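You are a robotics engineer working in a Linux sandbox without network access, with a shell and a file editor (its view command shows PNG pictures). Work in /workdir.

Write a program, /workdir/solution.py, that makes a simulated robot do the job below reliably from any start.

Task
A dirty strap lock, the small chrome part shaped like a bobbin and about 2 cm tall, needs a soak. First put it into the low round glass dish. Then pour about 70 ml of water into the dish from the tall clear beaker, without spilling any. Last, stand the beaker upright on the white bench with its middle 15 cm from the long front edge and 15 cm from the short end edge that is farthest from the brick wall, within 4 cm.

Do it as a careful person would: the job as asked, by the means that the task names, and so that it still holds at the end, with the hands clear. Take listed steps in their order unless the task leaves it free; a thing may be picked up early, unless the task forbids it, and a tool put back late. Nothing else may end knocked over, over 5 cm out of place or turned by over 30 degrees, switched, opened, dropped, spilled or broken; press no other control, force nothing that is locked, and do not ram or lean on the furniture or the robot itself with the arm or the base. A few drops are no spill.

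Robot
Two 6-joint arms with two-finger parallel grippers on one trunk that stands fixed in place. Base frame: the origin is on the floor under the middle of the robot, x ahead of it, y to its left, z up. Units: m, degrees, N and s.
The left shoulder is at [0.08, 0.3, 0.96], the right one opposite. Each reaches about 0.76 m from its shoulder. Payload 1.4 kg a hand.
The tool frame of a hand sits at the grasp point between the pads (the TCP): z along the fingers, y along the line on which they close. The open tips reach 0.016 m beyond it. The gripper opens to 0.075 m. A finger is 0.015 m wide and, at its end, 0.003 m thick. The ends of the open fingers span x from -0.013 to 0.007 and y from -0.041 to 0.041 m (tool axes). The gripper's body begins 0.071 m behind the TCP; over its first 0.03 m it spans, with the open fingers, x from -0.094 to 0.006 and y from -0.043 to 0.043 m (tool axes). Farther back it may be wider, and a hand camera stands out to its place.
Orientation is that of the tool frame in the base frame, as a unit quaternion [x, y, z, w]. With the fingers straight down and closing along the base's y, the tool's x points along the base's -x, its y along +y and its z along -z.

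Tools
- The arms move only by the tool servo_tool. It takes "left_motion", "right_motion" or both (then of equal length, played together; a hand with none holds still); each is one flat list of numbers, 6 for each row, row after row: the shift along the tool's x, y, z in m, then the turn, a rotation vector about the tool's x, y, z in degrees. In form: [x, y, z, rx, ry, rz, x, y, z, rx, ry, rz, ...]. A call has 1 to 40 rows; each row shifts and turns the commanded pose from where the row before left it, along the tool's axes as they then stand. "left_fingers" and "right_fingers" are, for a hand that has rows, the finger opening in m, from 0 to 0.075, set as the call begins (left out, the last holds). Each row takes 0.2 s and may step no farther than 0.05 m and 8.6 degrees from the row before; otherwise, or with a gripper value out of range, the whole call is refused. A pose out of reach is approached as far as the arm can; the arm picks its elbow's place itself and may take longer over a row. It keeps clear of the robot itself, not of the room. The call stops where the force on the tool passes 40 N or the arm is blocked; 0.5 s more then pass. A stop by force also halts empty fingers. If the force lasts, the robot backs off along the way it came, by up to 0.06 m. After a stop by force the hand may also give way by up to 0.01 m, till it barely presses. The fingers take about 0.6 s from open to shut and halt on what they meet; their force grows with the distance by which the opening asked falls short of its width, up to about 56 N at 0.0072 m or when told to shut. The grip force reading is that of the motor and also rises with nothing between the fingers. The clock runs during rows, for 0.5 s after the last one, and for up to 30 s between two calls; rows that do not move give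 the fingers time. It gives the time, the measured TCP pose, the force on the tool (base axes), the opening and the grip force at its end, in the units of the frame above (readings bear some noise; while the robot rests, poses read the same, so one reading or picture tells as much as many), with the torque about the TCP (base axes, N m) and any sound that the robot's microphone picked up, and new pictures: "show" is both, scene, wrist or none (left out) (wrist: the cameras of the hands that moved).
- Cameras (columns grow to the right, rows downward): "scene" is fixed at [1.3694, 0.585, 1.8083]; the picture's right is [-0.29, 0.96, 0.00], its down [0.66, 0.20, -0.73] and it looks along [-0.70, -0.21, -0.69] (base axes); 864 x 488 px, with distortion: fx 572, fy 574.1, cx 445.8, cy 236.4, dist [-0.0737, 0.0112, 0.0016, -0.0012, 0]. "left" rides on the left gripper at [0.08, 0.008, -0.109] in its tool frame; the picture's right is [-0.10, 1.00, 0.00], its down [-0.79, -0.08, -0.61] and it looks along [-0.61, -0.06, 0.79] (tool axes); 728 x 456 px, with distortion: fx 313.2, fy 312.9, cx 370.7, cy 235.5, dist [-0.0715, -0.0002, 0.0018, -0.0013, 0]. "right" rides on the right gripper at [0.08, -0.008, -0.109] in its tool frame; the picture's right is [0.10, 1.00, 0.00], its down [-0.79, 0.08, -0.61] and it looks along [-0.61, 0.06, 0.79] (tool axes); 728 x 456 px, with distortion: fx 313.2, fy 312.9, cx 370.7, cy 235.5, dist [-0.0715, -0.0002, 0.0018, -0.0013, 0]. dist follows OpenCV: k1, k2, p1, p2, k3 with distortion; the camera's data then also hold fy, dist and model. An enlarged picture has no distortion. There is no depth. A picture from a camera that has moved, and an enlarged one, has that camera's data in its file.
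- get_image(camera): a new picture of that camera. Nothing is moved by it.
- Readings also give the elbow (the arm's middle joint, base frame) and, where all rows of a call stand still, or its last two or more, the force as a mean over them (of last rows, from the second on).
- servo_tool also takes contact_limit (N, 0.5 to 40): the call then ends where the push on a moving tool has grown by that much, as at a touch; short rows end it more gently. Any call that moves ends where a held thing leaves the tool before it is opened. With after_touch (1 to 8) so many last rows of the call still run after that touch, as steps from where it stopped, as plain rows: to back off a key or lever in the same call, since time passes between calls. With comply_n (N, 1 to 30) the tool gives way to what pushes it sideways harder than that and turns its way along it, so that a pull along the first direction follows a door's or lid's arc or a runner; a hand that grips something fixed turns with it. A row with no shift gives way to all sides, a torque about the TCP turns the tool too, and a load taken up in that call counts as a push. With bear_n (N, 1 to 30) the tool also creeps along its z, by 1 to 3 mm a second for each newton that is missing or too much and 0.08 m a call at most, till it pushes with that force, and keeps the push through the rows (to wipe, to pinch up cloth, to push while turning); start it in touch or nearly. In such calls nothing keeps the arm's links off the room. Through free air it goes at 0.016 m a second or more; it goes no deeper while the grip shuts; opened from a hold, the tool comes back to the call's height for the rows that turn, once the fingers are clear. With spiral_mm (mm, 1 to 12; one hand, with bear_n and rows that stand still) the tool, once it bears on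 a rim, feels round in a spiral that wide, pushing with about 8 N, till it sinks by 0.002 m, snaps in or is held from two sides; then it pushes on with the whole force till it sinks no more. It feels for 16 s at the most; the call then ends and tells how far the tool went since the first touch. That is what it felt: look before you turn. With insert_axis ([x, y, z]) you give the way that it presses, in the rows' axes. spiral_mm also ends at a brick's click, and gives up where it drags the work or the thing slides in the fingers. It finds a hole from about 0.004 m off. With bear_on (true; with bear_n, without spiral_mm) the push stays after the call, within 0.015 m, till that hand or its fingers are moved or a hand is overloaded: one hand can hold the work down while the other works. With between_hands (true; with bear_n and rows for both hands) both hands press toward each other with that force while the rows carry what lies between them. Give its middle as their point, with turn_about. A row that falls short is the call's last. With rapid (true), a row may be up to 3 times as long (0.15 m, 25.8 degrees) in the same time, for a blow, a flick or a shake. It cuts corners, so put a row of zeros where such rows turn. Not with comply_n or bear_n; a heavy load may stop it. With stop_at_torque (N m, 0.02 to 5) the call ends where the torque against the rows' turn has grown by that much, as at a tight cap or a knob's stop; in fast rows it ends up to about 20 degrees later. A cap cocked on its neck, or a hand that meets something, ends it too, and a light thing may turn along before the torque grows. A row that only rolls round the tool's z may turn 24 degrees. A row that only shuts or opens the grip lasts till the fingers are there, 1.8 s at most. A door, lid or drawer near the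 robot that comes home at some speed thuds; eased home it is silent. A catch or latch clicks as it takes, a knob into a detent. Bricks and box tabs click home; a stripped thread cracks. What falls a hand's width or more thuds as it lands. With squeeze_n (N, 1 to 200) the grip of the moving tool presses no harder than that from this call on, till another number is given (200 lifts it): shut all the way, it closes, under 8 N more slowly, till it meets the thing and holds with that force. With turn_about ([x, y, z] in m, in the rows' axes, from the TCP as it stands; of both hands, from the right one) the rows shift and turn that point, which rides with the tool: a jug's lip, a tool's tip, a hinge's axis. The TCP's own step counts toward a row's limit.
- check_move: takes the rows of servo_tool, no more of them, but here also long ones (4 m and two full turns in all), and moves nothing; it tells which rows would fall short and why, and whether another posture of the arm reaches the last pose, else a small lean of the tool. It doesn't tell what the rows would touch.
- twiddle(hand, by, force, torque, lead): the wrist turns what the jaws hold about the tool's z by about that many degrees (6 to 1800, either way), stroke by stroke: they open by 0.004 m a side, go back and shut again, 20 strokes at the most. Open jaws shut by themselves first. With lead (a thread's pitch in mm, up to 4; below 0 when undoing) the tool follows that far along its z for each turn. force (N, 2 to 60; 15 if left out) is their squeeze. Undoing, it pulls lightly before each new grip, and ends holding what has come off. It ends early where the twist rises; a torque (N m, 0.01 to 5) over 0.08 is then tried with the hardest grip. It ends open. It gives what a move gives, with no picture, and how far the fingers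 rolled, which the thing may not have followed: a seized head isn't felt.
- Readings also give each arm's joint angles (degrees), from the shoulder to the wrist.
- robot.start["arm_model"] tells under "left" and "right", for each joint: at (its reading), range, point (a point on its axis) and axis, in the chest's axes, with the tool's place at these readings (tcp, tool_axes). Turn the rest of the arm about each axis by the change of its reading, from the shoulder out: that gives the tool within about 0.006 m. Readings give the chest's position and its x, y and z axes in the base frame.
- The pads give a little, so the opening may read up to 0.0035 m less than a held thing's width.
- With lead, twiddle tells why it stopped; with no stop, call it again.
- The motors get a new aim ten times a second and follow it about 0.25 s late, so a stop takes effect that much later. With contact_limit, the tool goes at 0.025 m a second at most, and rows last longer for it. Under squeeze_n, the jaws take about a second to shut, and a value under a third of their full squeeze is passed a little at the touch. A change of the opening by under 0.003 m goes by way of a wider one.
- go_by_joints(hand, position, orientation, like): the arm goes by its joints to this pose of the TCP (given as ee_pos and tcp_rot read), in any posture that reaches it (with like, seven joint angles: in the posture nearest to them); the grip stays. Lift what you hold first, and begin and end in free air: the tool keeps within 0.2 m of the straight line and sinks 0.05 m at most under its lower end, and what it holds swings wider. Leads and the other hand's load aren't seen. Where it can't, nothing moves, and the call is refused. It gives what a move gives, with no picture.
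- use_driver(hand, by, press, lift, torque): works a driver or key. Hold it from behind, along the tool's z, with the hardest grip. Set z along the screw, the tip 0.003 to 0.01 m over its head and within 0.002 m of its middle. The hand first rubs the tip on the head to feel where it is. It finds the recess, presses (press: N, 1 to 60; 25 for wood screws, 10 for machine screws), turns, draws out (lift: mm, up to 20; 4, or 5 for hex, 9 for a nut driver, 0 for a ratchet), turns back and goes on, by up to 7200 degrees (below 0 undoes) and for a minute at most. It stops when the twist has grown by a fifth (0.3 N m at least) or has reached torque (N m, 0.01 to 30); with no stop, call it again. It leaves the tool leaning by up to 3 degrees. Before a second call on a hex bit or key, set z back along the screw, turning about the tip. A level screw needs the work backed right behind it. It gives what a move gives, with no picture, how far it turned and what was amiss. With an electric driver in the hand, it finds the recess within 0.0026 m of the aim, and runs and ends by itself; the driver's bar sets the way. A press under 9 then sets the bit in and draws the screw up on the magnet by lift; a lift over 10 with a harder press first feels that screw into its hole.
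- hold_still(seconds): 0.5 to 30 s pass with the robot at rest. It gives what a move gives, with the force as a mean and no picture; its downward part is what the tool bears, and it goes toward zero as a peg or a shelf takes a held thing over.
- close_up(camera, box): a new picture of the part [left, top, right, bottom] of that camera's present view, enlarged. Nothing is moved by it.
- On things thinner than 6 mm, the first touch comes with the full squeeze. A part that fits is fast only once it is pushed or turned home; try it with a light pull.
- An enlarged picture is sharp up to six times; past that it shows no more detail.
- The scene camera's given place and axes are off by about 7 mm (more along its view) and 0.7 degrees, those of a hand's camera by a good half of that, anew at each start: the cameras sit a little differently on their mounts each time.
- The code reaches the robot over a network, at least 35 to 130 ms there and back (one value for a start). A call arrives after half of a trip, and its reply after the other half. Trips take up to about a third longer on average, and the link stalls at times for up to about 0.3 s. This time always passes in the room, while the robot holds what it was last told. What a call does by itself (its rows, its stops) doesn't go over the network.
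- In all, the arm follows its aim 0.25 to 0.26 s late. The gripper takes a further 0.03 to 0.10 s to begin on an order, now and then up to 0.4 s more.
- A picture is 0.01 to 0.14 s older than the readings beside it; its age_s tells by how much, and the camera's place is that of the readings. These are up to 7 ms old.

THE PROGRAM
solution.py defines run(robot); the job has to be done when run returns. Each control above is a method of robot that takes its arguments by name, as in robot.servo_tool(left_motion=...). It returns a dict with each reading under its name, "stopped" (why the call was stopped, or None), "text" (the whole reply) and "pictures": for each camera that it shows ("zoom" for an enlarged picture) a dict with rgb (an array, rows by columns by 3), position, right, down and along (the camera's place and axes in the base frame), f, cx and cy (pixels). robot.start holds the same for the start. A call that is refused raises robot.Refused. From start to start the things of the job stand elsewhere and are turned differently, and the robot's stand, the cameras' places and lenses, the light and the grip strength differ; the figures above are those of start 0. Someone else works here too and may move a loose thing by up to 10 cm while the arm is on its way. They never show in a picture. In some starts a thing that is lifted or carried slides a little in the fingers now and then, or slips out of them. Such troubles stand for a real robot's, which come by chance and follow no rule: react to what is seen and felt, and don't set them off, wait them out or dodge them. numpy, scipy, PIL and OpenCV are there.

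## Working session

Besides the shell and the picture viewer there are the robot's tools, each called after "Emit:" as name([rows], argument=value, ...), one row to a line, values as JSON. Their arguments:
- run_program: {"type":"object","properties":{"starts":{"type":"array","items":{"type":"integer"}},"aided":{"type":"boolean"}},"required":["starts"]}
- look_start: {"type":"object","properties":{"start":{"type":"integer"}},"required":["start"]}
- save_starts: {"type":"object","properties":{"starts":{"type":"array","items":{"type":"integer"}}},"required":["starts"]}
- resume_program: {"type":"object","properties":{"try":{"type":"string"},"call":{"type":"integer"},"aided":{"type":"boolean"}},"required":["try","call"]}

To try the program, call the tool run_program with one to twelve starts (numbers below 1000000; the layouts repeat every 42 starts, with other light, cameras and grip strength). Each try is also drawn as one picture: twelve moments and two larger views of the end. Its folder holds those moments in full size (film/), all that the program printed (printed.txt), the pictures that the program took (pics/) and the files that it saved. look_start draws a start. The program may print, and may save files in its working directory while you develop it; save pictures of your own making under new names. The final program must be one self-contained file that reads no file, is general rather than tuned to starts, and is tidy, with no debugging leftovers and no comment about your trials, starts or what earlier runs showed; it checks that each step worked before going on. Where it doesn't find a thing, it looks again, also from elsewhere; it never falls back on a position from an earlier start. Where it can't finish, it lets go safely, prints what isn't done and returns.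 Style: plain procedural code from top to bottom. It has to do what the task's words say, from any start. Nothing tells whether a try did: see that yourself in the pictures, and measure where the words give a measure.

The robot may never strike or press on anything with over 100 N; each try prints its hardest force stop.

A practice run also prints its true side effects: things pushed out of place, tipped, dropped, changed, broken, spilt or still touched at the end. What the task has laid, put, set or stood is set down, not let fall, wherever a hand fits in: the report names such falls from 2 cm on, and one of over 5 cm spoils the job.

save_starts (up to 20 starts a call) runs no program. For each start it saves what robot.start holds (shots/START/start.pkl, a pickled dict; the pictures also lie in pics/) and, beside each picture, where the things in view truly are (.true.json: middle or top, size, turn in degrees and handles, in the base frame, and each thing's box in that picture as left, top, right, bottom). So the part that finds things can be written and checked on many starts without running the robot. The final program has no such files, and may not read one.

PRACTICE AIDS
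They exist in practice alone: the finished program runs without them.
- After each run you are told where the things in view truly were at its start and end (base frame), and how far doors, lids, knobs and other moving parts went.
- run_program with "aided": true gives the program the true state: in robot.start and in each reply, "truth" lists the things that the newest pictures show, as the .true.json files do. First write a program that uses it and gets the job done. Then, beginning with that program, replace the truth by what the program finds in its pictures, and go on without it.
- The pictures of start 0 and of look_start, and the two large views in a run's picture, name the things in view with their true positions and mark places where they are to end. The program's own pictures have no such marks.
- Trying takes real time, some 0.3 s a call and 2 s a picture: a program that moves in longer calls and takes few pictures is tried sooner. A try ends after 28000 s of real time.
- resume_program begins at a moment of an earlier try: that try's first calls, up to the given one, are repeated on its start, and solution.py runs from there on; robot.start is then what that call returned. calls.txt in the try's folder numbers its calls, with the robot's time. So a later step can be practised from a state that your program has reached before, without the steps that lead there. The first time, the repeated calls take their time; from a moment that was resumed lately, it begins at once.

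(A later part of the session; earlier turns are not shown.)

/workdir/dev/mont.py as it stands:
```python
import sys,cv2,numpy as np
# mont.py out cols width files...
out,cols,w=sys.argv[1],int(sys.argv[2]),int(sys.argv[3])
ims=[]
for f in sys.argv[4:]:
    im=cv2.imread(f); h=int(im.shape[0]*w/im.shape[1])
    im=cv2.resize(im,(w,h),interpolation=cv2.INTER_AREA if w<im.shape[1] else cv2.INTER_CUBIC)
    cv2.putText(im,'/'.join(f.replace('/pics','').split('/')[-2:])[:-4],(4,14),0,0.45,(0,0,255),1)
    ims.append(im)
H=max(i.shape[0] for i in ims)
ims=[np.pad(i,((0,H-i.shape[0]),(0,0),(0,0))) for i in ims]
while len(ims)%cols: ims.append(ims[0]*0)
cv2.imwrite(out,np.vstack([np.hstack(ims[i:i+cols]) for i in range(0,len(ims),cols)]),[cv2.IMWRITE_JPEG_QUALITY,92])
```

```bash
cd /workdir; sed -n 500,950p solution.py
```

```text
                       [-0.005, 0, -0.08, 0.014], [0.02, 0, -0.12, 0.012], [0.05, 0, -0.12, 0.012], [0.087, 0, -0.12, 0.018]])
FINGER_EDGES = np.array([[[0.005, 0.0054, 0.004], [0.005, 0.0079, -0.01]], [[0.005, 0.0114, -0.019], [0.005, 0.0239, -0.049]],
                         [[-0.012, 0.0, 0.003], [-0.055, 0.0, -0.0477]]])
FINGER_CORNERS = np.array([[0.005, 0, 0.015], [0.005, 0.004, 0.015], [-0.005, 0, 0.013], [0.005, 0.024, -0.049],
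                           [0.005, 0.024, -0.068], [0.005, 0, -0.068], [-0.075, 0, -0.068]])
PALM_CORNERS = np.array([[x, y, z] for x in (0.005, -0.09) for y in (-0.06, 0.06) for z in (-0.065, -0.105)])
WRIST_CORNERS = np.array([[x, y, z] for x in (-0.008, -0.08) for y in (-0.036, 0.036) for z in (-0.1, -0.26)])


def both_fingers(points, gap):
    left = points.copy()
    left[..., 1] += gap / 2
    right = left.copy()
    right[..., 1] *= -1
    return np.concatenate([left, right])


def hand_balls(gap):
    return np.concatenate([both_fingers(FINGER_BALLS, gap), BODY_BALLS])


def carried(picture, pose):
    """The picture with its camera's place and axes put through a pose."""
    axes = {key: pose[:3, :3] @ picture[key] for key in ("right", "down", "along")}
    return {**picture, **axes, "position": apply(pose, np.array(picture["position"]))}


def hand_lens(arm, picture):
    """A hand's camera in tool axes, moved on its mount till the fingers' edges lie where it sees them."""
    lens = carried(picture, np.linalg.inv(arm["read"]))
    edges = both_fingers(FINGER_EDGES, arm["gap"])
    points = np.linspace(edges[:, 0], edges[:, 1], 15).reshape(-1, 3)
    keys = edge_keys(lens, points, np.tile(unit(edges[:, 1] - edges[:, 0]), (15, 1)))
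    field, offset = edge_field(lens), np.zeros(3)
    for sigma, reach in ((2.5, 0.013), (0.5, 0.002)):
        trials = offset + np.stack(np.meshgrid(*[np.linspace(-reach, reach, 19)] * 3), -1).reshape(-1, 3)
        offset = trials[agreement(blurred(field, sigma), project(lens, points + trials[:, None]), keys).argmax()]
    return {**lens, "position": lens["position"] - offset}


def camera_now(world, camera):
    if camera == "scene":
        return world["scene"]
    return carried(world["arms"][camera]["lens"], where(world["arms"][camera], "read"))


def hidden_parts(world, camera, picture, middle):
    """The pixels in which the camera's own hand shows, or a hand or its load stands before a point."""
    hidden = np.zeros(picture["rgb"].shape[:2], np.uint8)
    for hand, arm in world["arms"].items():
        parts = [*np.split(both_fingers(FINGER_CORNERS, arm["gap"]), 2), PALM_CORNERS, WRIST_CORNERS]
        if arm["held"] is BEAKER and camera != hand:
            parts.append(apply(np.linalg.inv(arm["grip"]), skin_of(BEAKER)))
        for part in parts:
            corners = apply(where(arm, "read"), part)
            ahead = ((corners - picture["position"]) @ picture["along"]).min() > 0.01
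            if ahead and (camera == hand or (middle - corners.mean(0)) @ picture["along"] > 0.012):
                hull = cv2.convexHull(project(picture, corners).astype(np.int32))
                cv2.fillConvexPoly(hidden, hull, 1)
                cv2.polylines(hidden, [hull], True, 1, 5)
    return hidden > 0


def look(world, camera, middle, radius):
    """A new picture of a ball-shaped region, as much enlarged as it allows."""
    lens = camera_now(world, camera)
    size = np.array(lens["rgb"].shape[1::-1])
    pixels = project(lens, middle + radius * np.array([lens["right"], lens["down"], -lens["right"], -lens["down"]]))
    half = size / 2 * np.clip((np.ptp(pixels, axis=0) / size).max(), 1 / 6, 1)
    centre = np.clip((pixels.min(0) + pixels.max(0)) / 2, half, size - half)
    box = [int(round(v)) for v in (*(centre - half), *(centre + half))]
    reply = world["robot"].close_up(camera=camera, box=box)
    picture = {**reply["pictures"]["zoom"], **{key: lens[key] for key in ("position", "right", "down", "along")}}
    return {**picture, "hidden": hidden_parts(world, camera, picture, middle)}


def sight_room(eye, points, centres, radii):
    """By how much the lines of sight from an eye to the points pass clear of the balls."""
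    centres, rays = centres[..., None, :, :] - points[:, None], unit(eye - points)[:, None]
    nearest = np.maximum((centres * rays).sum(-1, keepdims=True), 0) * rays
    return (length(centres - nearest) - radii).min(-1)


def view_room(world, arm, pose, points):
    """By how much the scene camera's lines of sight to the points pass clear of an arm in this pose."""
    hinges = arm_chain(arm["hand"], joints_for(arm["hand"], as_read(arm, pose[None]))[0])[1][0] - arm["shift"]
    links = np.linspace(hinges[1:3], hinges[2:4], 8).reshape(-1, 3)
    hand = hand_balls(arm["gap"])
    centres = np.concatenate([links, apply(pose, hand[:, :3])])
    return sight_room(world["scene"]["position"], points, centres, np.concatenate([np.full(len(links), 0.05), hand[:, 3]]))


def open_view(world, points):
    return np.min([view_room(world, arm, where(arm), points) for arm in world["arms"].values()], 0)


# ---------------------------------------------------------------- keeping track of the things
# world["seen"] holds the middle and the axis of each thing on the bench, world["seen by"] the camera that saw it.

def seek(world, camera, thing, guess, axes, reach, lean=None, least="faint"):
    """Look closely for a thing near a guess of its middle. Gives the sighting, or None."""
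    picture = look(world, camera, guess, reach + np.hypot(thing["radius"], thing["height"] / 2))
    depth = 0.03 if camera == "scene" else 1.3 * reach
    score, foot, axis = fit(picture, thing, guess, axes, reach, depth, lean or (1 if camera == "scene" else 6))
    middle = middle_of(thing, foot, axis)
    aside = length(np.cross(middle - guess, unit(middle - picture["position"])))
    seen = score > thing[least] and aside < 1.2 * reach + 0.003 and (thing is not LOCK or may_be_lock(picture, middle, axis))
    return {"score": score, "middle": middle, "axis": axis, "camera": camera, "picture": picture} if seen else None


def score_of(found):
    return found["score"] if found else 0


def spot(world, camera, thing, guess, reach, fallen_too=False):
    """Seek a thing that rests on the bench; the strap lock may have fallen on its side or its head."""
    found = seek(world, camera, thing, guess, [UP], reach)
    if fallen_too and thing is LOCK and score_of(found) < thing["sure"]:
        found = max(found, seek(world, camera, thing, guess, FALLEN_AXES, reach, 12), key=score_of)
    if not found:
        return None
    upness = round(found["axis"][2])
    height = BENCH_TOP + (thing["height"] / 2 if upness else LYING_HEIGHT)
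    middle = on_level(found["picture"], found["middle"], height) if camera == "scene" else found["middle"]
    axis = upness * UP if upness else found["axis"]
    return {**found, "seen at": found["middle"], "middle": middle * FLAT + height * UP, "axis": axis}


def remember(world, thing, found):
    world["seen"][thing["name"]] = (found["middle"], found["axis"])
    world["seen by"][thing["name"]] = found["camera"]


def bench_grid(world, inward, along):
    return apply(world["bench"], np.array([[x, y, 0] for x in inward for y in along]))


def bench_tiles(world, camera):
    """Pictures that cover the front part of the bench, each with its share of spots."""
    shares = [bench_grid(world, (0.05, 0.13, 0.21, 0.29), along + np.array([-0.08, 0, 0.08])) for along in (0.15, 0.39, 0.63, 0.87)]
    return [(look(world, camera, cells.mean(0) + 0.03 * UP, 0.2), cells)
            for cells in shares if in_view(camera_now(world, camera), cells).any()]


def look_alikes(world, camera, thing):
    """The middles of what a camera sees on the bench that is most like the upright thing."""
    return apart([guess for picture, cells in bench_tiles(world, camera) for guess in likely_places(picture, thing, cells)], 8)


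def small_changes(world):
    """Where the bench has changed, on a spot as large as the strap lock, since the hand set out for that."""
    guesses = []
    for (earlier, _), (picture, cells) in zip(world["earlier tiles"], bench_tiles(world, "scene")):
        scale = pixels_a_metre(picture, cells.mean(0))
        change = np.log((picture["rgb"] + np.float32(20)) / (earlier["rgb"] + np.float32(20))).mean(2)
        change = np.abs(blurred(change, 0.001 * scale) - blurred(change, 0.005 * scale))
        blobs = blurred(change, 0.006 * scale) - 2 * blurred(change, 0.02 * scale)
        spots = cells.mean(0) + np.mgrid[-0.17:0.17:0.003, -0.14:0.14:0.003, LYING_HEIGHT:1].reshape(3, -1).T
        guesses += list(zip(sample(blobs, project(picture, spots)) * (open_view(world, spots) > 0.015), spots))
    return apart([guess for guess in guesses if guess[0] > 0.008], 4)


def place_of(world, thing):
    return world["seen"][thing["name"]][0] * FLAT + BENCH_TOP * UP


def is_lying(world, thing):
    return abs(world["seen"][thing["name"]][1][2]) < 0.5


def on_bench(world):
    """The things that stand by themselves: not in a hand, nor in the dish."""
    held = [arm["held"] for arm in world["arms"].values()]
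    return [thing for thing in THINGS if thing not in held and not (thing is LOCK and world["lock in dish"])]


def others_than(world, *things):
    return [thing for thing in on_bench(world) if thing not in things and thing["name"] in world["seen"]]


def check_glasses(world):
    """Make sure that the glasses on the bench have stayed where they were, as far as the scene camera can see them.
    An arm before a glass can set off a false alarm, so each alarm asks for a clearer view from then on."""
    for thing in others_than(world, LOCK):
        before = world["seen"][thing["name"]][0]
        if world["seen by"][thing["name"]] == "scene" and open_view(world, before[None])[0] > 0.03 + 0.02 * world["alarms"]:
            found = spot(world, "scene", thing, before, 0.03)
            if not found or length(found["middle"] - before) > 0.01:
                world["alarms"] += 1
                raise Retry(f"the {thing['name']} is not seen where it was")
            remember(world, thing, found)


def correct(arm, supposed, true, spin):
    """Revise where a hand is taken to be, given where a point that rides with it truly is, and a turn about that."""
    pose = where(arm, "read")
    arm["shift"] = arm["read"][:3, 3] - true - spin @ (pose[:3, 3] - supposed)
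    arm["twist"] = arm["read"][:3, :3].T @ spin @ pose[:3, :3]


def sighted(world, arm, thing, reach, least="faint"):
    """Look for a thing with the hand's camera, and learn from that where the hand truly is."""
    middle, axis = world["seen"][thing["name"]]
    found = seek(world, arm["hand"], thing, middle, [axis], reach, 15 if is_lying(world, thing) else None, least)
    if found:
        correct(arm, found["middle"], middle, np.eye(3) if thing is LOCK else turn(np.degrees(np.cross(found["axis"], UP))))
    return bool(found)


def sight(world, arm, thing, reach):
    if not sighted(world, arm, thing, reach):
        raise Retry(f"the {arm['hand']} hand doesn't see the {thing['name']} where it was")


def held_beaker(arm):
    """The middle and the axis of the beaker in a hand."""
    stand = where(arm, "read") @ np.linalg.inv(arm["grip"])
    return middle_of(BEAKER, stand[:3, 3], stand[:3, 2]), stand[:3, 2]


def watch_beaker(world, arm, cameras):
    """Learn where a hand truly is from where other cameras see its beaker; each tells most across its view."""
    middle, axis = held_beaker(arm)
    weights, pull, axes = np.diag(1 / np.array([0.008, 0.008, 0.005]) ** 2), np.zeros(3), axis
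    for camera in cameras:
        found = seek(world, camera, BEAKER, middle, [axis], 0.022, 3, "fair")
        if found:
            view = unit(middle - found["picture"]["position"])
            weight = np.linalg.inv(0.002 ** 2 * np.eye(3) + (0.02 if camera == "scene" else 0.008) ** 2 * np.outer(view, view))
            weights, pull, axes = weights + weight, pull + weight @ (found["middle"] - middle), axes + found["axis"]
    correct(arm, middle, middle + np.linalg.solve(weights, pull), turn(np.degrees(np.cross(axis, unit(axes)))))


# ---------------------------------------------------------------- planning
# Choices are made by cost: about 1 is a little awkward, HOPELESS can't be done.
# A grip is the tool's pose in the frame of a thing: at its foot, z up its axis, x the way the hand faces.

HOPELESS, RELAY_COST = 100, 3
SWINGS = np.arange(-60, 61, 12)  # of the hand, away from straight out
FREE_STRIP = (0.06, 0.21)  # the part of the bench, from its front edge, where loads travel and rest


def grips_of(thing):
    return np.array([make_pose([-short, 0, height], tool_axes(0, pitch)) for pitch, height, short in thing["grips"]])


def off_strip(world, points):
    inward = (points - world["bench"][:3, 3]) @ world["bench"][:3, 0]
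    return np.maximum(FREE_STRIP[0] - inward, 0) + np.maximum(inward - FREE_STRIP[1], 0) / 2


def clearance(world, centres, radii, others):
    """The least distance from balls to the other things."""
    least = np.full(centres.shape[:-2], 1.0)
    for thing in others:
        d = centres - place_of(world, thing)
        out, over = np.hypot(d[..., 0], d[..., 1]) - thing["radius"], d[..., 2] - thing["height"]
        away = np.hypot(np.maximum(out, 0), np.maximum(over, 0)) + np.minimum(np.maximum(out, over), 0)
        least = np.minimum(least, (away - radii).min(-1))
    return least


def hand_cost(world, arm, poses, gap, others):
    """What tool poses cost for being near the arm's limits, the bench and the other things."""
    joints, short = joints_for(arm["hand"], as_read(arm, poses))
    room = np.delete(np.minimum(joints - JOINT_MIN, JOINT_MAX - joints), 2, -1).min(-1)
    balls = hand_balls(gap)
    centres = apply(poses, balls[:, :3])
    over_bench = (centres[..., 2] - balls[:, 3]).min(-1) - BENCH_TOP
    return (5 * np.exp(short / 0.008) + 5 * np.exp(-room / 5) + 2 * np.exp(-over_bench / 0.006)
            + 10 * np.exp(-clearance(world, centres, balls[:, 3], others) / 0.008))


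def load_cost(world, thing, stands, others):
    """What poses of a carried thing cost for being near the others, high up or off the free strip."""
    feet, room = stands[..., :3, 3], clearance(world, apply(stands, skin_of(thing)), 0, others)
    return (10 * np.exp(-room / 0.008) + (off_strip(world, feet) / 0.03) ** 2
            + ((feet[..., 2] - BENCH_TOP - thing["lift"]) / (0.015 if thing is BEAKER else 0.04)) ** 2)


def reaching(world, arm, thing, grips, spots):
    """For each grip and each spot, the cost and the tool's pose of the best way to a thing there."""
    facing = azimuth_of(spots + arm["shift"] - TURRET[arm["hand"]])[:, None] + SWINGS
    poses = make_pose(spots[:, None], turn(facing[..., None] * UP)) @ grips[:, None, None]
    gripped = LOCK if thing is DISH else thing
    others = others_than(world, thing, gripped)
    stops = [(0, 0, 0), *thing["way"], np.mean(thing["way"][:2], axis=0)]
    costs = np.max([hand_cost(world, arm, backed(poses, *stop), gripped["open"], others) for stop in stops], 0)
    costs += (SWINGS / 60) ** 2 + 0.2 * np.arange(len(grips))[:, None, None]
    if is_lying(world, thing):
        costs += 1.5 * np.sin(2 * np.radians(facing - azimuth_of(world["seen"][thing["name"]][1]))) ** 2
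    best = costs.argmin(-1)
    return costs.min(-1), np.take_along_axis(poses, best[..., None, None, None], 2)[:, :, 0]


def resting_spots(world, thing, near):
    """Spots where a thing may be stood for a while, the given one first, and what each costs."""
    spots = bench_grid(world, np.linspace(*FREE_STRIP, 6), np.arange(0.1, 0.8, 0.025))
    spots = np.vstack([near, spots[length(spots - apply(world["bench"], BEAKER_PLACE)) > 0.07]])
    room = clearance(world, spots[:, None], thing["radius"], others_than(world, thing))
    return spots, 20 * np.exp(-room / 0.012) + (off_strip(world, spots) / 0.02) ** 2 + 2 * length(spots - near)


def choose(world, thing, ending_cost, holder=None):
    """Choose the arm and the grip with which to move a thing toward the step's ending. Gives them
    and a spot at which it has to change hands or grips first, or None if it needn't."""
    here = place_of(world, thing) if holder is None else place_below(holder)
    spots, spot_costs = resting_spots(world, thing, here)
    grips = grips_of(thing)
    tables = [(arm, grips, reaching(world, arm, thing, grips, spots)[0], ending_cost(world, arm, grips))
              for arm in world["arms"].values()]
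    onward = RELAY_COST + spot_costs + np.min([costs + endings[:, None] for _, _, costs, endings in tables], (0, 1))
    if holder is not None:
        grips = holder["grip"][None]
        tables = [(holder, grips, reaching(world, holder, thing, grips, spots)[0], ending_cost(world, holder, grips))]
    options = []
    for arm, grips, costs, endings in tables:
        for grip, cost, ending in zip(grips, costs, endings):
            first = cost[0] if holder is None else 0
            options.append((first + ending, arm, grip, None))
            options.append((first + (cost + onward).min(), arm, grip, spots[(cost + onward).argmin()]))
    cost, arm, grip, relay = min(options, key=lambda option: option[0])
    if cost > HOPELESS:
        raise GiveUp(f"no way was found to move the {thing['name']} within the arms' reach")
    return arm, grip, relay


def stand_of(arm):
    """The pose of the thing that an arm holds."""
    return where(arm) @ np.linalg.inv(arm["grip"])


def place_below(arm):
    return stand_of(arm)[:3, 3] * FLAT + BENCH_TOP * UP


def goal_of(world):
    """The beaker's last place, a little off the mark should the dish stand close to it."""
    mark = apply(world["bench"], BEAKER_PLACE)
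    away = mark - place_of(world, DISH)
    return mark + unit(away) * np.clip(0.095 - length(away), 0, 0.025)


def route(world, arm, target, gap):
    """Poses to go through on the way to a target: the straight line, bent by trials till it costs least."""
    parts = np.linspace(0, 1, 33)
    line = between(where(arm), target, parts)
    weights = np.maximum(1 - np.abs(4 * parts[:, None] - [1, 2, 3]), 0)
    dice, bends, others = np.random.default_rng(0), np.zeros((3, 3)), others_than(world)
    for spread in (0.1, 0.06, 0.04, 0.025, 0.015, 0.01):
        trials = dice.normal(size=(120, 1, 3)) + 0.6 * dice.normal(size=(120, 3, 3))
        trials = bends + spread * np.linspace(0, 1, 120)[:, None, None] * trials * [1, 1, 0.15 if arm["held"] is BEAKER else 0.7]
        paths = shifted(line, weights @ trials)
        costs = hand_cost(world, arm, paths, gap, others)
        if arm["held"]:
            costs += load_cost(world, arm["held"], paths @ np.linalg.inv(arm["grip"]), others)
        steps = length(np.diff(paths[..., :3, 3], axis=1))
        best = ((steps * (5 + 10 * costs[:, 1:])).sum(1) + 0.3 * costs.max(1)).argmin()
        bends = trials[best]
    if costs[best].max() > 12 + 2 * costs[best, [0, -1]].max():
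        raise Retry(f"the {arm['hand']} hand has no clear way")
    return paths[best, 8::8]


def lookout(arm, azimuth, pitch=45, radius=0.26):
    """A pose near the shoulder and above all that stands on the bench."""
    return make_pose(TURRET[arm["hand"]] + radius * heading(azimuth) + 0.15 * UP - arm["shift"], tool_axes(azimuth, pitch))


def watching(arm, place):
    """The pose in which a free hand's camera looks on a place from above, with the hand by its own shoulder."""
    return shifted(lookout(arm, azimuth_of(place - TURRET[arm["hand"]]) + 20 * SIDE[arm["hand"]], 50), 0.06 * UP)


def parking(world, arm):
    """The pose, turned outward, in which an arm hides least of the work from the scene camera."""
    points = np.array([middle for middle, _ in world["seen"].values()] + [apply(world["bench"], BEAKER_PLACE)])
    strip = bench_grid(world, FREE_STRIP, np.arange(0.1, 0.8, 0.05))
    poses = [lookout(arm, SIDE[arm["hand"]] * azimuth) for azimuth in (20, 35, 5, 50)]
    return min(poses, key=lambda pose: np.maximum(0.07 - view_room(world, arm, pose, points), 0).sum()
               + 0.1 * (view_room(world, arm, pose, strip) < 0.03).mean())


def pouring(world, facing, way, tilts):
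    """Poses of the beaker as it tips toward the dish, with the hand facing one way and the water going another.
    Its lip comes just short of the dish's middle, beside the strap lock, as low as the bench and the dish's rim allow."""
    ahead, angles = heading(way), np.radians(tilts)
    aim = place_of(world, DISH) + 0.006 * heading(way + np.copysign(90, way - facing))
    spins = turn(np.outer(tilts, np.cross(UP, ahead)))
    past = np.interp(tilts, [0, 30, 55], [-0.072, -0.038, -0.005])
    over_bench = np.interp(tilts, [0, 50], [BEAKER["lift"] + 0.007, 0.016]) + BEAKER["height"] * np.cos(angles)
    over_rim = DISH["height"] + 0.011 + (DISH["radius"] + past) / np.tan(angles + 1e-6)
    lips = aim + np.outer(past, ahead) + np.outer(np.maximum(over_bench, over_rim), UP)
    return make_pose(lips - spins @ (0.035 * ahead + BEAKER["height"] * UP), spins @ turn(facing * UP))


def dish_shown(world, arm, stands, grips):
    """The shares of the dish that the scene camera and the other hand see past the beaker and the hand that holds it."""
    watcher, dish, hand = world["arms"][OTHER[arm["hand"]]], place_of(world, DISH), hand_balls(0.07)
    glass = np.outer([0.025, 0.055, 0.085], UP)
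    centres = np.array([apply(stands, np.concatenate([apply(grip, hand[:, :3]), glass])) for grip in grips])
    radii = np.concatenate([hand[:, 3], np.full(len(glass), BEAKER["radius"])])
    eyes = world["scene"]["position"], apply(watching(watcher, dish), watcher["lens"]["position"])
    return np.array([(sight_room(eye, dish + skin_of(DISH), centres, radii) > 0).mean(-1) for eye in eyes])


def best_pour(world, arm, grips):
    """For each grip the cost of the best pour, the way that the hand faces in it, and the way of the water.
    The water leaves well ahead of the lower finger, and the scene camera or, better, the other hand sees the dish."""
    outward = azimuth_of(place_of(world, DISH) + arm["shift"] - TURRET[arm["hand"]])
    options = np.array([(swing, aside) for swing in SWINGS for aside in (-68, -55, -40, 40, 55, 68)])
    ways = outward + np.cumsum(options, 1)
    stands = np.array([pouring(world, facing, way, np.array([0, 25, 50, 62, 73])) for facing, way in ways])
    poses = stands @ grips[:, None, None]
    costs = (hand_cost(world, arm, poses, 0.07, [DISH]) + np.clip(6 - 150 * spare_reach(arm, poses), 0, 6)).max(-1)
    costs += (options[:, 0] / 60) ** 2 + (68 - np.abs(options[:, 1])) / 60 + (off_strip(world, stands[:, 0, :3, 3]) / 0.025) ** 2
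    to_scene, to_hand = dish_shown(world, arm, stands[:, 3], grips)
    costs += 2 * (1 - to_hand) + 20 * (1 + 3 * world["alarms"]) * (1 - np.maximum(to_scene, to_hand)) ** 3
    if arm["held"]:
        costs += 4 * length((stands[:, 0] - stand_of(arm))[:, :3, 3]) - 4 * length(place_of(world, DISH) - stand_of(arm)[:3, 3])
    costs += ((grips[:, 2, 3] - grips_of(BEAKER)[0, 2, 3]) / 0.013)[:, None] ** 2
    return costs.min(1), ways[costs.argmin(1)]


def dish_cost(world, arm, grips):
    return np.full(len(grips), 2 * reaching(world, arm, DISH, grips_of(DISH), place_of(world, DISH)[None])[0].min())


def place_cost(world, arm, grips):
    return reaching(world, arm, BEAKER, grips, world["place"][None])[0][:, 0]


def pour_cost(world, arm, grips):
    return best_pour(world, arm, grips)[0] + np.minimum(place_cost(world, arm, grips), RELAY_COST)


def place_aside(world):
    """Where the beaker had best stand while the strap lock is handled: where it is, unless it is much in the way."""
    spots, costs = resting_spots(world, BEAKER, place_of(world, BEAKER))
    moving = np.array([reaching(world, arm, BEAKER, grips_of(BEAKER), spots)[0] for arm in world["arms"].values()])
    costs += 2 * RELAY_COST + (moving + moving[..., :1]).min((0, 1))
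    costs[0] = 0
    for index, place in enumerate(spots):
        supposed = {**world, "seen": {**world["seen"], "beaker": (place, UP)}}
        for thing in (LOCK, DISH):
            costs[index] += min(reaching(supposed, arm, thing, grips_of(thing), place_of(world, thing)[None])[0].min()
                                for arm in world["arms"].values())
    return spots[costs.argmin()]


# ---------------------------------------------------------------- handling
```

```bash
cd /workdir; sed -n 950,1460p solution.py
```

```text
# ---------------------------------------------------------------- handling

def travel(world, arm, target, gap):
    """Take the empty hand to a pose, around the things."""
    stops = route(world, arm, target, max(gap, arm["gap"]))
    follow(arm, straight([where(arm), *stops], 0.025, 6), **{arm["hand"] + "_fingers": gap})


def park(world):
    """Take the empty hands out of the way."""
    for arm in free_arms(world):
        target = parking(world, arm)
        if length((target - where(arm))[:3, 3]) > 0.04:
            if arm["read"][2, 3] < BENCH_TOP:
                move(arm, [shifted(where(arm), (BENCH_TOP + 0.07 - arm["read"][2, 3]) * UP)], 0.03)
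            travel(world, arm, target, min(arm["gap"], WIDE_OPEN))


def watch(world, arm, place):
    travel(world, arm, watching(arm, place), WIDE_OPEN)


def free_arms(world):
    return [arm for arm in world["arms"].values() if not arm["held"]]


def holder_of(world):
    return next((arm for arm in world["arms"].values() if arm["held"]), None)


def second_look(world, thing, first):
    """Let the free hands look at the place of a doubtful sighting. Gives it if they bear it out, or their own, or None."""
    for arm in sorted(free_arms(world), key=lambda one: length(first["middle"] - TURRET[one["hand"]])):
        watch(world, arm, first["middle"])
        second = spot(world, arm["hand"], thing, first["middle"], 0.04 if thing is LOCK else 0.06, first["axis"][2] < 0.5)
        park(world)
        if score_of(second) > thing["fair"] and length(second["middle"] - first["middle"]) < 0.03 and second["axis"] @ first["axis"] > 0.9:
            return first
        if score_of(second) > thing["sure"]:
            return second
    return None


def is_sure(world, thing, found):
    """Whether a sighting counts by itself. The glasses' rims look alike, so one may be mistaken for the other
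    where they lie in line, or when it is seen from straight above and the other's place isn't known."""
    eye = world["scene"]["position"]
    ray = unit(found["middle"] + thing["height"] / 2 * UP - eye)
    rims = [place_of(world, other) + other["height"] * UP for other in others_than(world, thing, LOCK)]
    mistakable = thing is not LOCK and (length(np.cross(ray, rims[0] - eye)) < 0.01 if rims else ray[2] < -0.98)
    return found["camera"] == "scene" and found["score"] > thing["sure"] and not mistakable


def search(world, camera, thing, guesses, reach, fallen_too=False):
    """The best sighting of a thing near one of the guesses, or None."""
    doubtful = []
    for guess in guesses:
        found = spot(world, camera, thing, guess, reach, fallen_too)
        if found and is_sure(world, thing, found):
            return found
        if found and (thing is not DISH or may_be_dish(found["picture"], found["seen at"])):
            doubtful.append(found)
    for first in sorted(doubtful, key=score_of, reverse=True)[:3]:
        found = second_look(world, thing, first)
        if found:
            return found
    return None


def locate(world, thing):
    """Look for a thing where it was, then all over the bench: with the scene camera, then, if both are free, with the hands."""
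    last = world["seen"].get(thing["name"])
    found = last and search(world, "scene", thing, [last[0]], 0.03, fallen_too=True)
    if not found and thing is LOCK and world["earlier tiles"]:
        found = search(world, "scene", thing, small_changes(world), 0.018, fallen_too=True)
    found = found or search(world, "scene", thing, look_alikes(world, "scene", thing), 0.015)
    if not found and last:
        found = second_look(world, thing, {"middle": last[0], "axis": last[1], "camera": "hand"})
    for arm in world["arms"].values():
        for azimuth in (-25, 5):
            if not found and not holder_of(world):
                travel(world, arm, lookout(arm, SIDE[arm["hand"]] * azimuth, 60, 0.36), WIDE_OPEN)
                found = (search(world, arm["hand"], thing, look_alikes(world, arm["hand"], thing), 0.04)
                         or search(world, "scene", thing, look_alikes(world, "scene", thing), 0.015))
                park(world)
    return found


def survey(world, things):
    """Find where the things are now. Where one is missing, free both hands for the next search."""
    for thing in things:
        found = locate(world, thing)
        if not found:
            let_go(world)
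            raise Retry(f"the {thing['name']} was not found")
        remember(world, thing, found)


def take_bearings(world):
    """Let each hand look at the glass nearest to it, so as to relate its readings to the scene camera."""
    for arm in world["arms"].values():
        for thing in sorted((BEAKER, DISH), key=lambda one: length(place_of(world, one) - TURRET[arm["hand"]])):
            toward = place_of(world, thing) - TURRET[arm["hand"]]
            travel(world, arm, lookout(arm, azimuth_of(toward), 55, np.clip(length(toward) - 0.18, 0.26, 0.45)), WIDE_OPEN)
            if sighted(world, arm, thing, 0.07, "fair"):
                arm["bearings"] = {"shift": arm["shift"], "twist": arm["twist"]}
                break
        park(world)


def is_gripping(arm, thing):
    return thing["gaps"][0] < arm["gap"] < thing["gaps"][1]


def weight_of(world, thing):
    return thing["weight"] - (0.01 * world["poured"] if thing is BEAKER else 0)


def grip_seen(world, arm, reach, lean):
    """The grip on the beaker as the hand's camera shows it, or None. Only a beaker between the pads counts."""
    pose, (middle, axis) = where(arm, "read"), held_beaker(arm)
    found = seek(world, arm["hand"], BEAKER, middle, [axis], reach, lean)
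    if not found:
        return None
    middle, axis = found["middle"], found["axis"]
    ahead = unit(np.cross(pose[:3, 1], axis))
    stand = make_pose(middle - axis * BEAKER["height"] / 2, np.transpose([ahead, np.cross(axis, ahead), axis]))
    grip = np.linalg.inv(stand) @ pose
    return grip if abs(grip[0, 3]) < 0.025 and abs(grip[1, 3]) < 0.004 else None


def check_hold(world, arm):
    """Make sure that the hand still has its thing, and see how the beaker sits in it."""
    if not is_gripping(arm, arm["held"]):
        raise Retry(f"the {arm['held']['name']} is not in the fingers")
    before = arm["grip"]
    for reach, lean in ((0.012, 6), (0.03, 18)) if arm["held"] is BEAKER else ():
        grip = grip_seen(world, arm, reach, lean)
        if grip is not None:
            arm["grip"] = grip
            break
    if abs((arm["grip"] - before)[2, 3]) > 0.008 or length(turn_between(before, arm["grip"])) > 8:
        raise Retry("the beaker has slid in the fingers")


def pick_up(world, arm, thing, grip):
    """Close in on a thing by stages, looking at it from each, then grip and lift it."""
    sunk = 0.006 if is_lying(world, thing) else 0
    target = shifted(reaching(world, arm, thing, grip[None], place_of(world, thing)[None])[1][0, 0], -sunk * UP)
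    first, *nearer = [backed(target, *stop) for stop in thing["way"]]
    travel(world, arm, first, thing["open"])
    sight(world, arm, thing, 0.035)
    check_glasses(world)
    arm["way out"] = [first]
    for stop in nearer:
        move(arm, [stop], 0.012)
        settle(arm, 0.003)
        arm["way out"].insert(0, stop)
        sight(world, arm, thing, 0.018)
    check_glasses(world)
    move(arm, [nearer[-1], target], 0.005)
    settle(arm)
    set_fingers(arm, 0, squeeze_n=thing["squeeze"])
    if not is_gripping(arm, thing):
        raise Retry(f"the fingers missed the {thing['name']}")
    arm.update(held=thing, grip=shifted(grip, -sunk * UP), load=weight_of(world, thing))
    move(arm, [backed(target, 0.007, thing["lift"])], 0.004)
    settle(arm, 0.004)
    check_hold(world, arm)


def carry(world, arm, target, checked=True):
    """Carry the held thing low over the bench to a pose of the tool, checking the hold on the way."""
    path = straight([where(arm), *route(world, arm, target, arm["gap"])], 0.01, 2.5)
    for leg in np.array_split(path, len(path) // 16 + 1):
        follow(arm, leg)
        if checked:
            check_hold(world, arm)
            check_glasses(world)
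    settle(arm, 0.003)


def release(world, arm, gap):
    """Open the fingers and draw the hand back along its way out."""
    arm.update(held=None, load=0.0)
    set_fingers(arm, min(gap, WIDE_OPEN))
    if arm["way out"]:
        way, arm["way out"] = arm["way out"], []
        move(arm, way, 0.01)
    park(world)


def lower(world, arm, target):
    """Let the bench take the held thing's weight, and let go."""
    thing = arm["held"]
    move(arm, [target], 0.003)
    world["seen"][thing["name"]] = (middle_of(thing, stand_of(arm)[:3, 3], UP), UP)
    for share, depth in ((0.5, 0.002), (0.0, 0.004)) if arm["load"] else ():
        arm["load"] *= share
        move(arm, [shifted(target, -depth * UP)], 0.003)
    arm["way out"] = [backed(where(arm, "read"), *stop) for stop in thing["way"][::-1]]
    release(world, arm, thing["open"])


def set_down(world, arm, place, checked=True):
    """Carry the held thing to a place on the bench and stand it there."""
    target = reaching(world, arm, arm["held"], arm["grip"][None], place[None])[1][0, 0]
    stand = target @ np.linalg.inv(arm["grip"])
    carry(world, arm, backed(target, 0.004, arm["held"]["lift"]), checked)
    lower(world, arm, stand @ arm["grip"])


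# ---------------------------------------------------------------- the strap lock

def put_in_dish(world, arm):
    target = reaching(world, arm, DISH, grips_of(DISH), place_of(world, DISH)[None])
    target = target[1][target[0].argmin(), 0]
    above = backed(target, *DISH["way"][0])
    check_glasses(world)
    carry(world, arm, above)
    sight(world, arm, DISH, 0.025)
    move(arm, [above, target], 0.005)
    settle(arm, 0.004)
    arm["way out"] = [above]
    world["seen"][LOCK["name"]] = (middle_of(LOCK, place_of(world, DISH), UP), UP)
    release(world, arm, arm["gap"] + 0.012)
    survey(world, [BEAKER, DISH])
    found = spot(world, "scene", LOCK, world["seen"][LOCK["name"]][0], 0.025, fallen_too=True)
    if not found:
        raise Retry("the strap lock is not seen in the dish")
    if found["score"] > LOCK["sure"]:
        remember(world, LOCK, found)


def lock_is_in(world):
    world["lock in dish"] = length(place_of(world, LOCK) - place_of(world, DISH)) < DISH["radius"]
    if not world["lock in dish"]:
        world["earlier tiles"] = bench_tiles(world, "scene")
    return world["lock in dish"]


# ---------------------------------------------------------------- the water

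AMOUNTS = np.arange(0, 120, 0.5)
LOCK_ML = 3  # the room that the strap lock takes up in the dish


def content(thing, level, tilt=0.0):
    """Millilitres in a glass, with the water up to a level on the wall toward which it tilts."""
    floor, narrow, top, wide = thing["inside"]
    heights, radii = np.linspace(floor, top, 400), np.linspace(narrow, wide, 400)
    dry = (heights - np.reshape(level, (-1, 1))) / np.tan(np.radians(np.reshape(tilt, (-1, 1))) + 1e-6) + wide
    chord = np.clip(dry / radii, -1, 1)
    return 1e6 * (top - floor) * (radii ** 2 * (np.arccos(chord) - chord * np.sqrt(1 - chord ** 2))).mean(-1)


def tilt_that_leaves(millilitres):
    tilts = np.arange(90, 0, -0.25)
    return np.interp(millilitres, content(BEAKER, BEAKER["height"], tilts), tilts)


def water_votes(world, camera, thing, middle, axis, amounts):
    """For each amount, how well a camera sees the ring that so much water makes on a glass's wall."""
    reach, lean = (0.035, 3) if thing is BEAKER else (0.01, 1)
    found = seek(world, camera, thing, middle, [axis], reach, lean, "fair")
    if not found:
        return 0 * amounts
    middle, axis, picture = found["middle"], found["axis"], found["picture"]
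    floor, narrow, top, wide = thing["inside"]
    levels = np.arange(floor + 0.003, top - 0.004, 0.0002)
    spokes = np.array([heading(azimuth) for azimuth in range(0, 360, 4)])
    centres = middle + np.outer(levels - thing["height"] / 2, axis)
    rings = centres[:, None] + np.interp(levels, [floor, top], [narrow, wide])[:, None, None] * spokes
    field = blurred(edge_field(picture), 0.0004 * pixels_a_metre(picture, middle))
    votes = agreement(field, project(picture, rings), edge_keys(picture, rings, np.cross(UP, spokes)))
    return np.interp(amounts, content(thing, levels), votes - np.median(votes), 0, 0)


def measure_supply(world):
    """See how much water the beaker holds."""
    amounts = np.arange(WANTED_ML + 10, 340, 0.5)
    for arm in world["arms"].values():
        watch(world, arm, place_of(world, BEAKER))
    votes = sum(water_votes(world, camera, BEAKER, *world["seen"]["beaker"], amounts) for camera in ("scene", *HANDS))
    park(world)
    if votes.max() < 0.15:
        raise Retry("the water's level is not seen")
    world["supply"] = amounts[votes.argmax()]
    print(f"The beaker holds {world['supply']:.0f} ml")


def most_likely(votes, expected):
    """The amount poured that the votes speak for, or the expected one where they are too faint."""
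    merits = (votes > 0.17) * votes - 0.1 * ((AMOUNTS - expected) / 20) ** 2
    return AMOUNTS[merits.argmax()]


def dish_votes(world, cameras):
    return sum(water_votes(world, camera, DISH, *world["seen"]["dish"], AMOUNTS + LOCK_ML) for camera in cameras)


def measure_poured(world, arm, cameras):
    """See how much water has gone from the upright beaker into the dish."""
    settle(arm, 0.003)
    world["robot"].hold_still(seconds=3)
    votes = sum(water_votes(world, camera, BEAKER, *held_beaker(arm), world["supply"] - AMOUNTS) for camera in cameras)
    world["poured"] = most_likely(votes + dish_votes(world, cameras), world["poured"])
    print(f"{world['poured']:.0f} ml have been poured")


def tilt_of(arm):
    return np.degrees(np.arccos(min(stand_of(arm)[2, 2], 1)))


def tip(world, arm, ways, tilt, step):
    """Tip the beaker on, or back, to a tilt, by a step a row. A stretched arm pours into the dish's nearer half."""
    tilts = np.linspace(tilt_of(arm), tilt, int(abs(tilt - tilt_of(arm)) / step) + 2)
    poses, ahead = pouring(world, *ways, tilts) @ arm["grip"], heading(ways[1])
    arm["load"] = weight_of(world, BEAKER)
    inward = ahead * (ahead @ unit((TURRET[arm["hand"]] - place_of(world, DISH)) * FLAT))
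    move(arm, shifted(poses, np.outer(np.clip(0.018 - spare_reach(arm, poses), 0, 0.006), inward)), 0.008)


def fills_up(world, arm, cameras):
    """Watch the dish for as long as the water runs. Tells whether it is about to have enough."""
    expected = world["supply"] - content(BEAKER, BEAKER["height"], tilt_of(arm) - 1.3)[0]
    for wait in [1.5] + 10 * [0.5]:
        world["robot"].hold_still(seconds=wait)
        before = world["poured"]
        world["poured"] = most_likely(dish_votes(world, cameras), max(before, expected))
        rise = np.clip(world["poured"] - before, 0, 5)
        if world["poured"] + rise >= WANTED_ML - 1.5:
            return True
        if rise < 1.5:
            break
    return False


def pour_once(world, arm, ways, cameras, leeway):
    """Tip the beaker over the dish, by ever less as the dish fills, and bring it back upright."""
    dry = min(tilt_that_leaves(world["supply"] - world["poured"]) - 5, 58)
    try:
        for tilt in (0.7 * dry, dry):
            tip(world, arm, ways, tilt, 2)
            settle(arm)
            check_hold(world, arm)
            watch_beaker(world, arm, cameras)
        if not any(seek(world, camera, DISH, world["seen"]["dish"][0], [UP], 0.006, 1, "fair") for camera in cameras):
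            world["alarms"] += 1
            raise Retry("the dish is not seen under the beaker")
        tip(world, arm, ways, dry, 2)
        settle(arm)
        tilt = tilt_that_leaves(world["supply"] - max(WANTED_ML - 15, world["poured"]))
        while tilt < tilt_that_leaves(world["supply"] - WANTED_ML) + leeway:
            tip(world, arm, ways, tilt, 0.35)
            if fills_up(world, arm, cameras):
                break
            check_hold(world, arm)
            tilt += np.clip((WANTED_ML - world["poured"]) / 20, 0.5, 1.2)
    finally:
        tip(world, arm, ways, min(tilt_of(arm), dry + 4), 0.75)
        world["robot"].hold_still(seconds=3)
        tip(world, arm, ways, 0, 2)


def pour(world, arm):
    """Pour while the scene camera and the other hand watch; then check both levels, and top up if need be."""
    ways = best_pour(world, arm, arm["grip"][None])[1][0]
    check_glasses(world)
    carry(world, arm, pouring(world, *ways, [0])[0] @ arm["grip"])
    watcher = world["arms"][OTHER[arm["hand"]]]
    watch(world, watcher, place_of(world, DISH))
    cameras = ["scene", watcher["hand"]] if sighted(world, watcher, DISH, 0.035) else ["scene"]
    watch_beaker(world, arm, cameras)
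    if world["poured"]:
        measure_poured(world, arm, cameras)
    for leeway in (4, 6, 8):
        if not enough_poured(world):
            pour_once(world, arm, ways, cameras, leeway)
            measure_poured(world, arm, cameras)
    park(world)


def enough_poured(world):
    return world["poured"] > WANTED_ML - 8


# ---------------------------------------------------------------- the beaker's place

def stand_at_place(world, arm):
    """Set the beaker down at its place, and note by how much to aim off should it have to be done again."""
    set_down(world, arm, world["place"] + world["allowance"])
    survey(world, [BEAKER])
    world["allowance"] = np.clip(world["allowance"] + world["place"] - place_of(world, BEAKER), -0.03, 0.03)


def beaker_is_placed(world):
    return BEAKER in on_bench(world) and length(place_of(world, BEAKER) - world["place"]) < 0.022


# ---------------------------------------------------------------- the job

def clear_hands(world):
    """Open and park each hand that holds nothing, or has lost what it held."""
    for arm in world["arms"].values():
        thing = arm["held"]
        if thing:
            send(arm, [arm["command"]] * 4)
            if is_gripping(arm, thing):
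                continue
            arm["way out"] = [backed(where(arm, "read"), *stop) for stop in ((0.01, 0.03, 0), thing["way"][0])]
        if arm["way out"]:
            release(world, arm, BEAKER["open"] if world["lock in dish"] else LOCK["open"])
        arm.update(arm["bearings"])
    park(world)


def get_ready(world):
    """Find the bench, the things and the water's level, and relate the arms to the scene camera."""
    picture = world["robot"].get_image(camera="scene")["pictures"]["scene"]
    world["bench"], edge_seen = find_corner(carried(picture, np.eye(4)))
    if edge_seen < 0.035:
        raise Retry("the bench's corner is not seen")
    survey(world, [BEAKER])
    park(world)
    survey(world, [DISH])
    take_bearings(world)
    measure_supply(world)
    survey(world, THINGS)


def handle(world, thing, ending_cost, ending, is_done):
    """Get a thing into a hand that can do a step, by way of the bench where needed, and do the step."""
    for _ in range(8):
        if holder_of(world) is None:
            if is_done(world):
                return
            arm, grip, _ = choose(world, thing, ending_cost)
            pick_up(world, arm, thing, grip)
        arm, _, relay = choose(world, thing, ending_cost, holder_of(world))
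        if relay is None:
            ending(world, arm)
            if is_done(world):
                return
        else:
            set_down(world, arm, relay)
            survey(world, [thing])
    raise GiveUp(f"the {thing['name']} did not come to its place")


def do_lock(world):
    holder = holder_of(world)
    if holder is None:
        if lock_is_in(world):
            return
        world["place"] = place_aside(world)
    if holder is None or holder["held"] is BEAKER:
        handle(world, BEAKER, place_cost, stand_at_place, beaker_is_placed)
    handle(world, LOCK, dish_cost, put_in_dish, lock_is_in)


def do_water(world):
    world.update(place=goal_of(world), allowance=np.zeros(3))
    handle(world, BEAKER, pour_cost, pour, enough_poured)


def do_beaker(world):
    world["place"] = goal_of(world)
    handle(world, BEAKER, place_cost, stand_at_place, beaker_is_placed)


def persist(world, action):
    """Do something; after each trouble, clear the hands, find the things anew and take it up again."""
    for attempt in range(10):
        try:
            if attempt:
                clear_hands(world)
                survey(world, on_bench(world))
            return action(world)
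        except Retry as trouble:
            print(f"Looking again: {trouble}")
    raise GiveUp("the troubles did not end")


def let_go(world):
    """Stand what is held on the nearest free part of the bench, and take the hands away."""
    for _ in range(3):
        try:
            clear_hands(world)
            arm = holder_of(world)
            if arm:
                spots, costs = resting_spots(world, arm["held"], place_below(arm))
                costs += reaching(world, arm, arm["held"], arm["grip"][None], spots)[0][0]
                set_down(world, arm, spots[costs.argmin()], checked=False)
            return
        except (Retry, world["robot"].Refused) as trouble:
            print(f"Trouble in letting go: {trouble}")


def run(robot):
    world = {"robot": robot, "scene": carried(robot.start["pictures"]["scene"], np.eye(4)), "arms": {},
             "seen": {}, "seen by": {}, "alarms": 0, "earlier tiles": [],
             "lock in dish": False, "poured": 0.0, "allowance": np.zeros(3)}
    for hand in HANDS:
        arm = world["arms"][hand] = new_arm(robot, hand)
        arm["lens"] = hand_lens(arm, robot.start["pictures"][hand])
    steps = {"putting the strap lock into the dish": do_lock, "pouring the water": do_water,
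             "standing the beaker at its place": do_beaker}
    try:
        persist(world, get_ready)
        for name in list(steps):
```

```bash
cd /workdir; sed -n 1455,1470p solution.py; grep -n '#D\|debug\|note(\|log(\|open(\|truth\|start 0\|trial' solution.py; python -m pyflakes solution.py; md5sum solution.py
```

```text
        arm["lens"] = hand_lens(arm, robot.start["pictures"][hand])
    steps = {"putting the strap lock into the dish": do_lock, "pouring the water": do_water,
             "standing the beaker at its place": do_beaker}
    try:
        persist(world, get_ready)
        for name in list(steps):
            persist(world, steps[name])
            del steps[name]
        print("Done")
    except (GiveUp, robot.Refused) as trouble:
        let_go(world)
        print(f"Not done: {', '.join(steps)} ({trouble})")
295:    image = blurred(np.log(picture["rgb"].astype(np.float32) + 20), sigma)
373:    """Better a pose by ever smaller trial moves, at first of spread (m) and swing (degrees)."""
382:        trials = (points - pivot) @ np.swapaxes(spins, 1, 2) + pivots[:, None]
384:        scores = agreement(field, project(picture, trials), edge_keys(picture, points, ways)) - doubt(feet, axes)
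535:        trials = offset + np.stack(np.meshgrid(*[np.linspace(-reach, reach, 19)] * 3), -1).reshape(-1, 3)
536:        offset = trials[agreement(blurred(field, sigma), project(lens, points + trials[:, None]), keys).argmax()]
654:        change = np.log((picture["rgb"] + np.float32(20)) / (earlier["rgb"] + np.float32(20))).mean(2)
844:    """Poses to go through on the way to a target: the straight line, bent by trials till it costs least."""
850:        trials = dice.normal(size=(120, 1, 3)) + 0.6 * dice.normal(size=(120, 3, 3))
851:        trials = bends + spread * np.linspace(0, 1, 120)[:, None, None] * trials * [1, 1, 0.15 if arm["held"] is BEAKER else 0.7]
852:        paths = shifted(line, weights @ trials)
858:        bends = trials[best]
090e29ffa8d78db4f285d5611955cd47  solution.py
python3.13: No module named pyflakes
```

```bash
cd /workdir; ls runs/037_start218; cat runs/037_start218/printed.txt | cut -c1-200 | tail -40
```

```text
calls.txt
end.jpg
film
film.png
fits
fits0.jpg
fits1.jpg
log.txt
pics
pour.jpg
printed.txt
solution.py
state.pkl
trace.txt
The beaker holds 180 ml
79 ml have been poured
Done
end beaker 104.0; end dish 82.5; t 313.8 cpu 45
```

```bash
cd /workdir; cat > dev/lint.py <<'E'
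import ast,builtins,symtable,re
src=open('/workdir/solution.py').read()
t=symtable.symtable(src,'s','exec')
top={s.get_name() for s in t.get_symbols() if s.is_assigned() or s.is_imported() or s.is_namespace()}
used=set()
def walk(tab):
    for s in tab.get_symbols():
        if s.is_global() and s.is_referenced():
            used.add(s.get_name())
            if s.get_name() not in top and not hasattr(builtins,s.get_name()): print('undefined',s.get_name(),tab.get_name())
    for c in tab.get_children(): walk(c)
walk(t)
print('unused top',top-used)
for f in ast.walk(ast.parse(src)):
    if isinstance(f,ast.FunctionDef):
        st={n.id for n in ast.walk(f) if isinstance(n,ast.Name) and isinstance(n.ctx,ast.Store)}|{a.arg for a in f.args.args}
        ld={n.id for n in ast.walk(f) if isinstance(n,ast.Name) and isinstance(n.ctx,ast.Load)}
        if st-ld-{'_'}: print(f.name,'unused',st-ld-{'_'})
print('longest',max(map(len,src.split('\n'))))
E
python dev/lint.py; python dev/mont.py dev/m.jpg 3 600 runs/037_start*/end.jpg; for d in runs/037_start*; do echo $d $(tail -1 $d/printed.txt) $(grep -h holds $d/printed.txt) $(grep -h poured $d/printed.txt); done
```

```text
unused top {'run'}
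longest 139
runs/037_start218 end beaker 104.0; end dish 82.5; t 313.8 cpu 45 The beaker holds 180 ml 79 ml have been poured
runs/037_start246 end beaker 116.5; end dish 70.0; t 248.0 cpu 42 The beaker holds 180 ml 68 ml have been poured
runs/037_start259 end beaker 120.0; end dish 71.0; t 231.0 cpu 40 The beaker holds 182 ml 68 ml have been poured
runs/037_start260 end beaker 111.5; end dish 78.0; t 336.8 cpu 50 The beaker holds 180 ml 73 ml have been poured
runs/037_start265 end beaker 111.5; end dish 73.0; t 308.5 cpu 49 The beaker holds 182 ml 72 ml have been poured
runs/037_start266 end beaker 112.5; end dish 76.0; t 275.2 cpu 50 The beaker holds 182 ml 74 ml have been poured
runs/037_start267 end beaker 114.5; end dish 73.0; t 362.0 cpu 78 The beaker holds 182 ml 71 ml have been poured
runs/037_start269 end beaker 117.0; end dish 69.0; t 300.0 cpu 45 The beaker holds 182 ml 68 ml have been poured
runs/037_start271 end beaker 116.5; end dish 73.0; t 251.3 cpu 40 The beaker holds 181 ml 70 ml have been poured
runs/037_start275 end beaker 113.5; end dish 73.5; t 231.0 cpu 38 The beaker holds 181 ml 72 ml have been poured
runs/037_start286 end beaker 114.0; end dish 72.5; t 338.9 cpu 54 The beaker holds 182 ml 70 ml have been poured
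runs/037_start293 end beaker 114.0; end dish 75.0; t 294.6 cpu 52 The beaker holds 181 ml 74 ml have been poured
```

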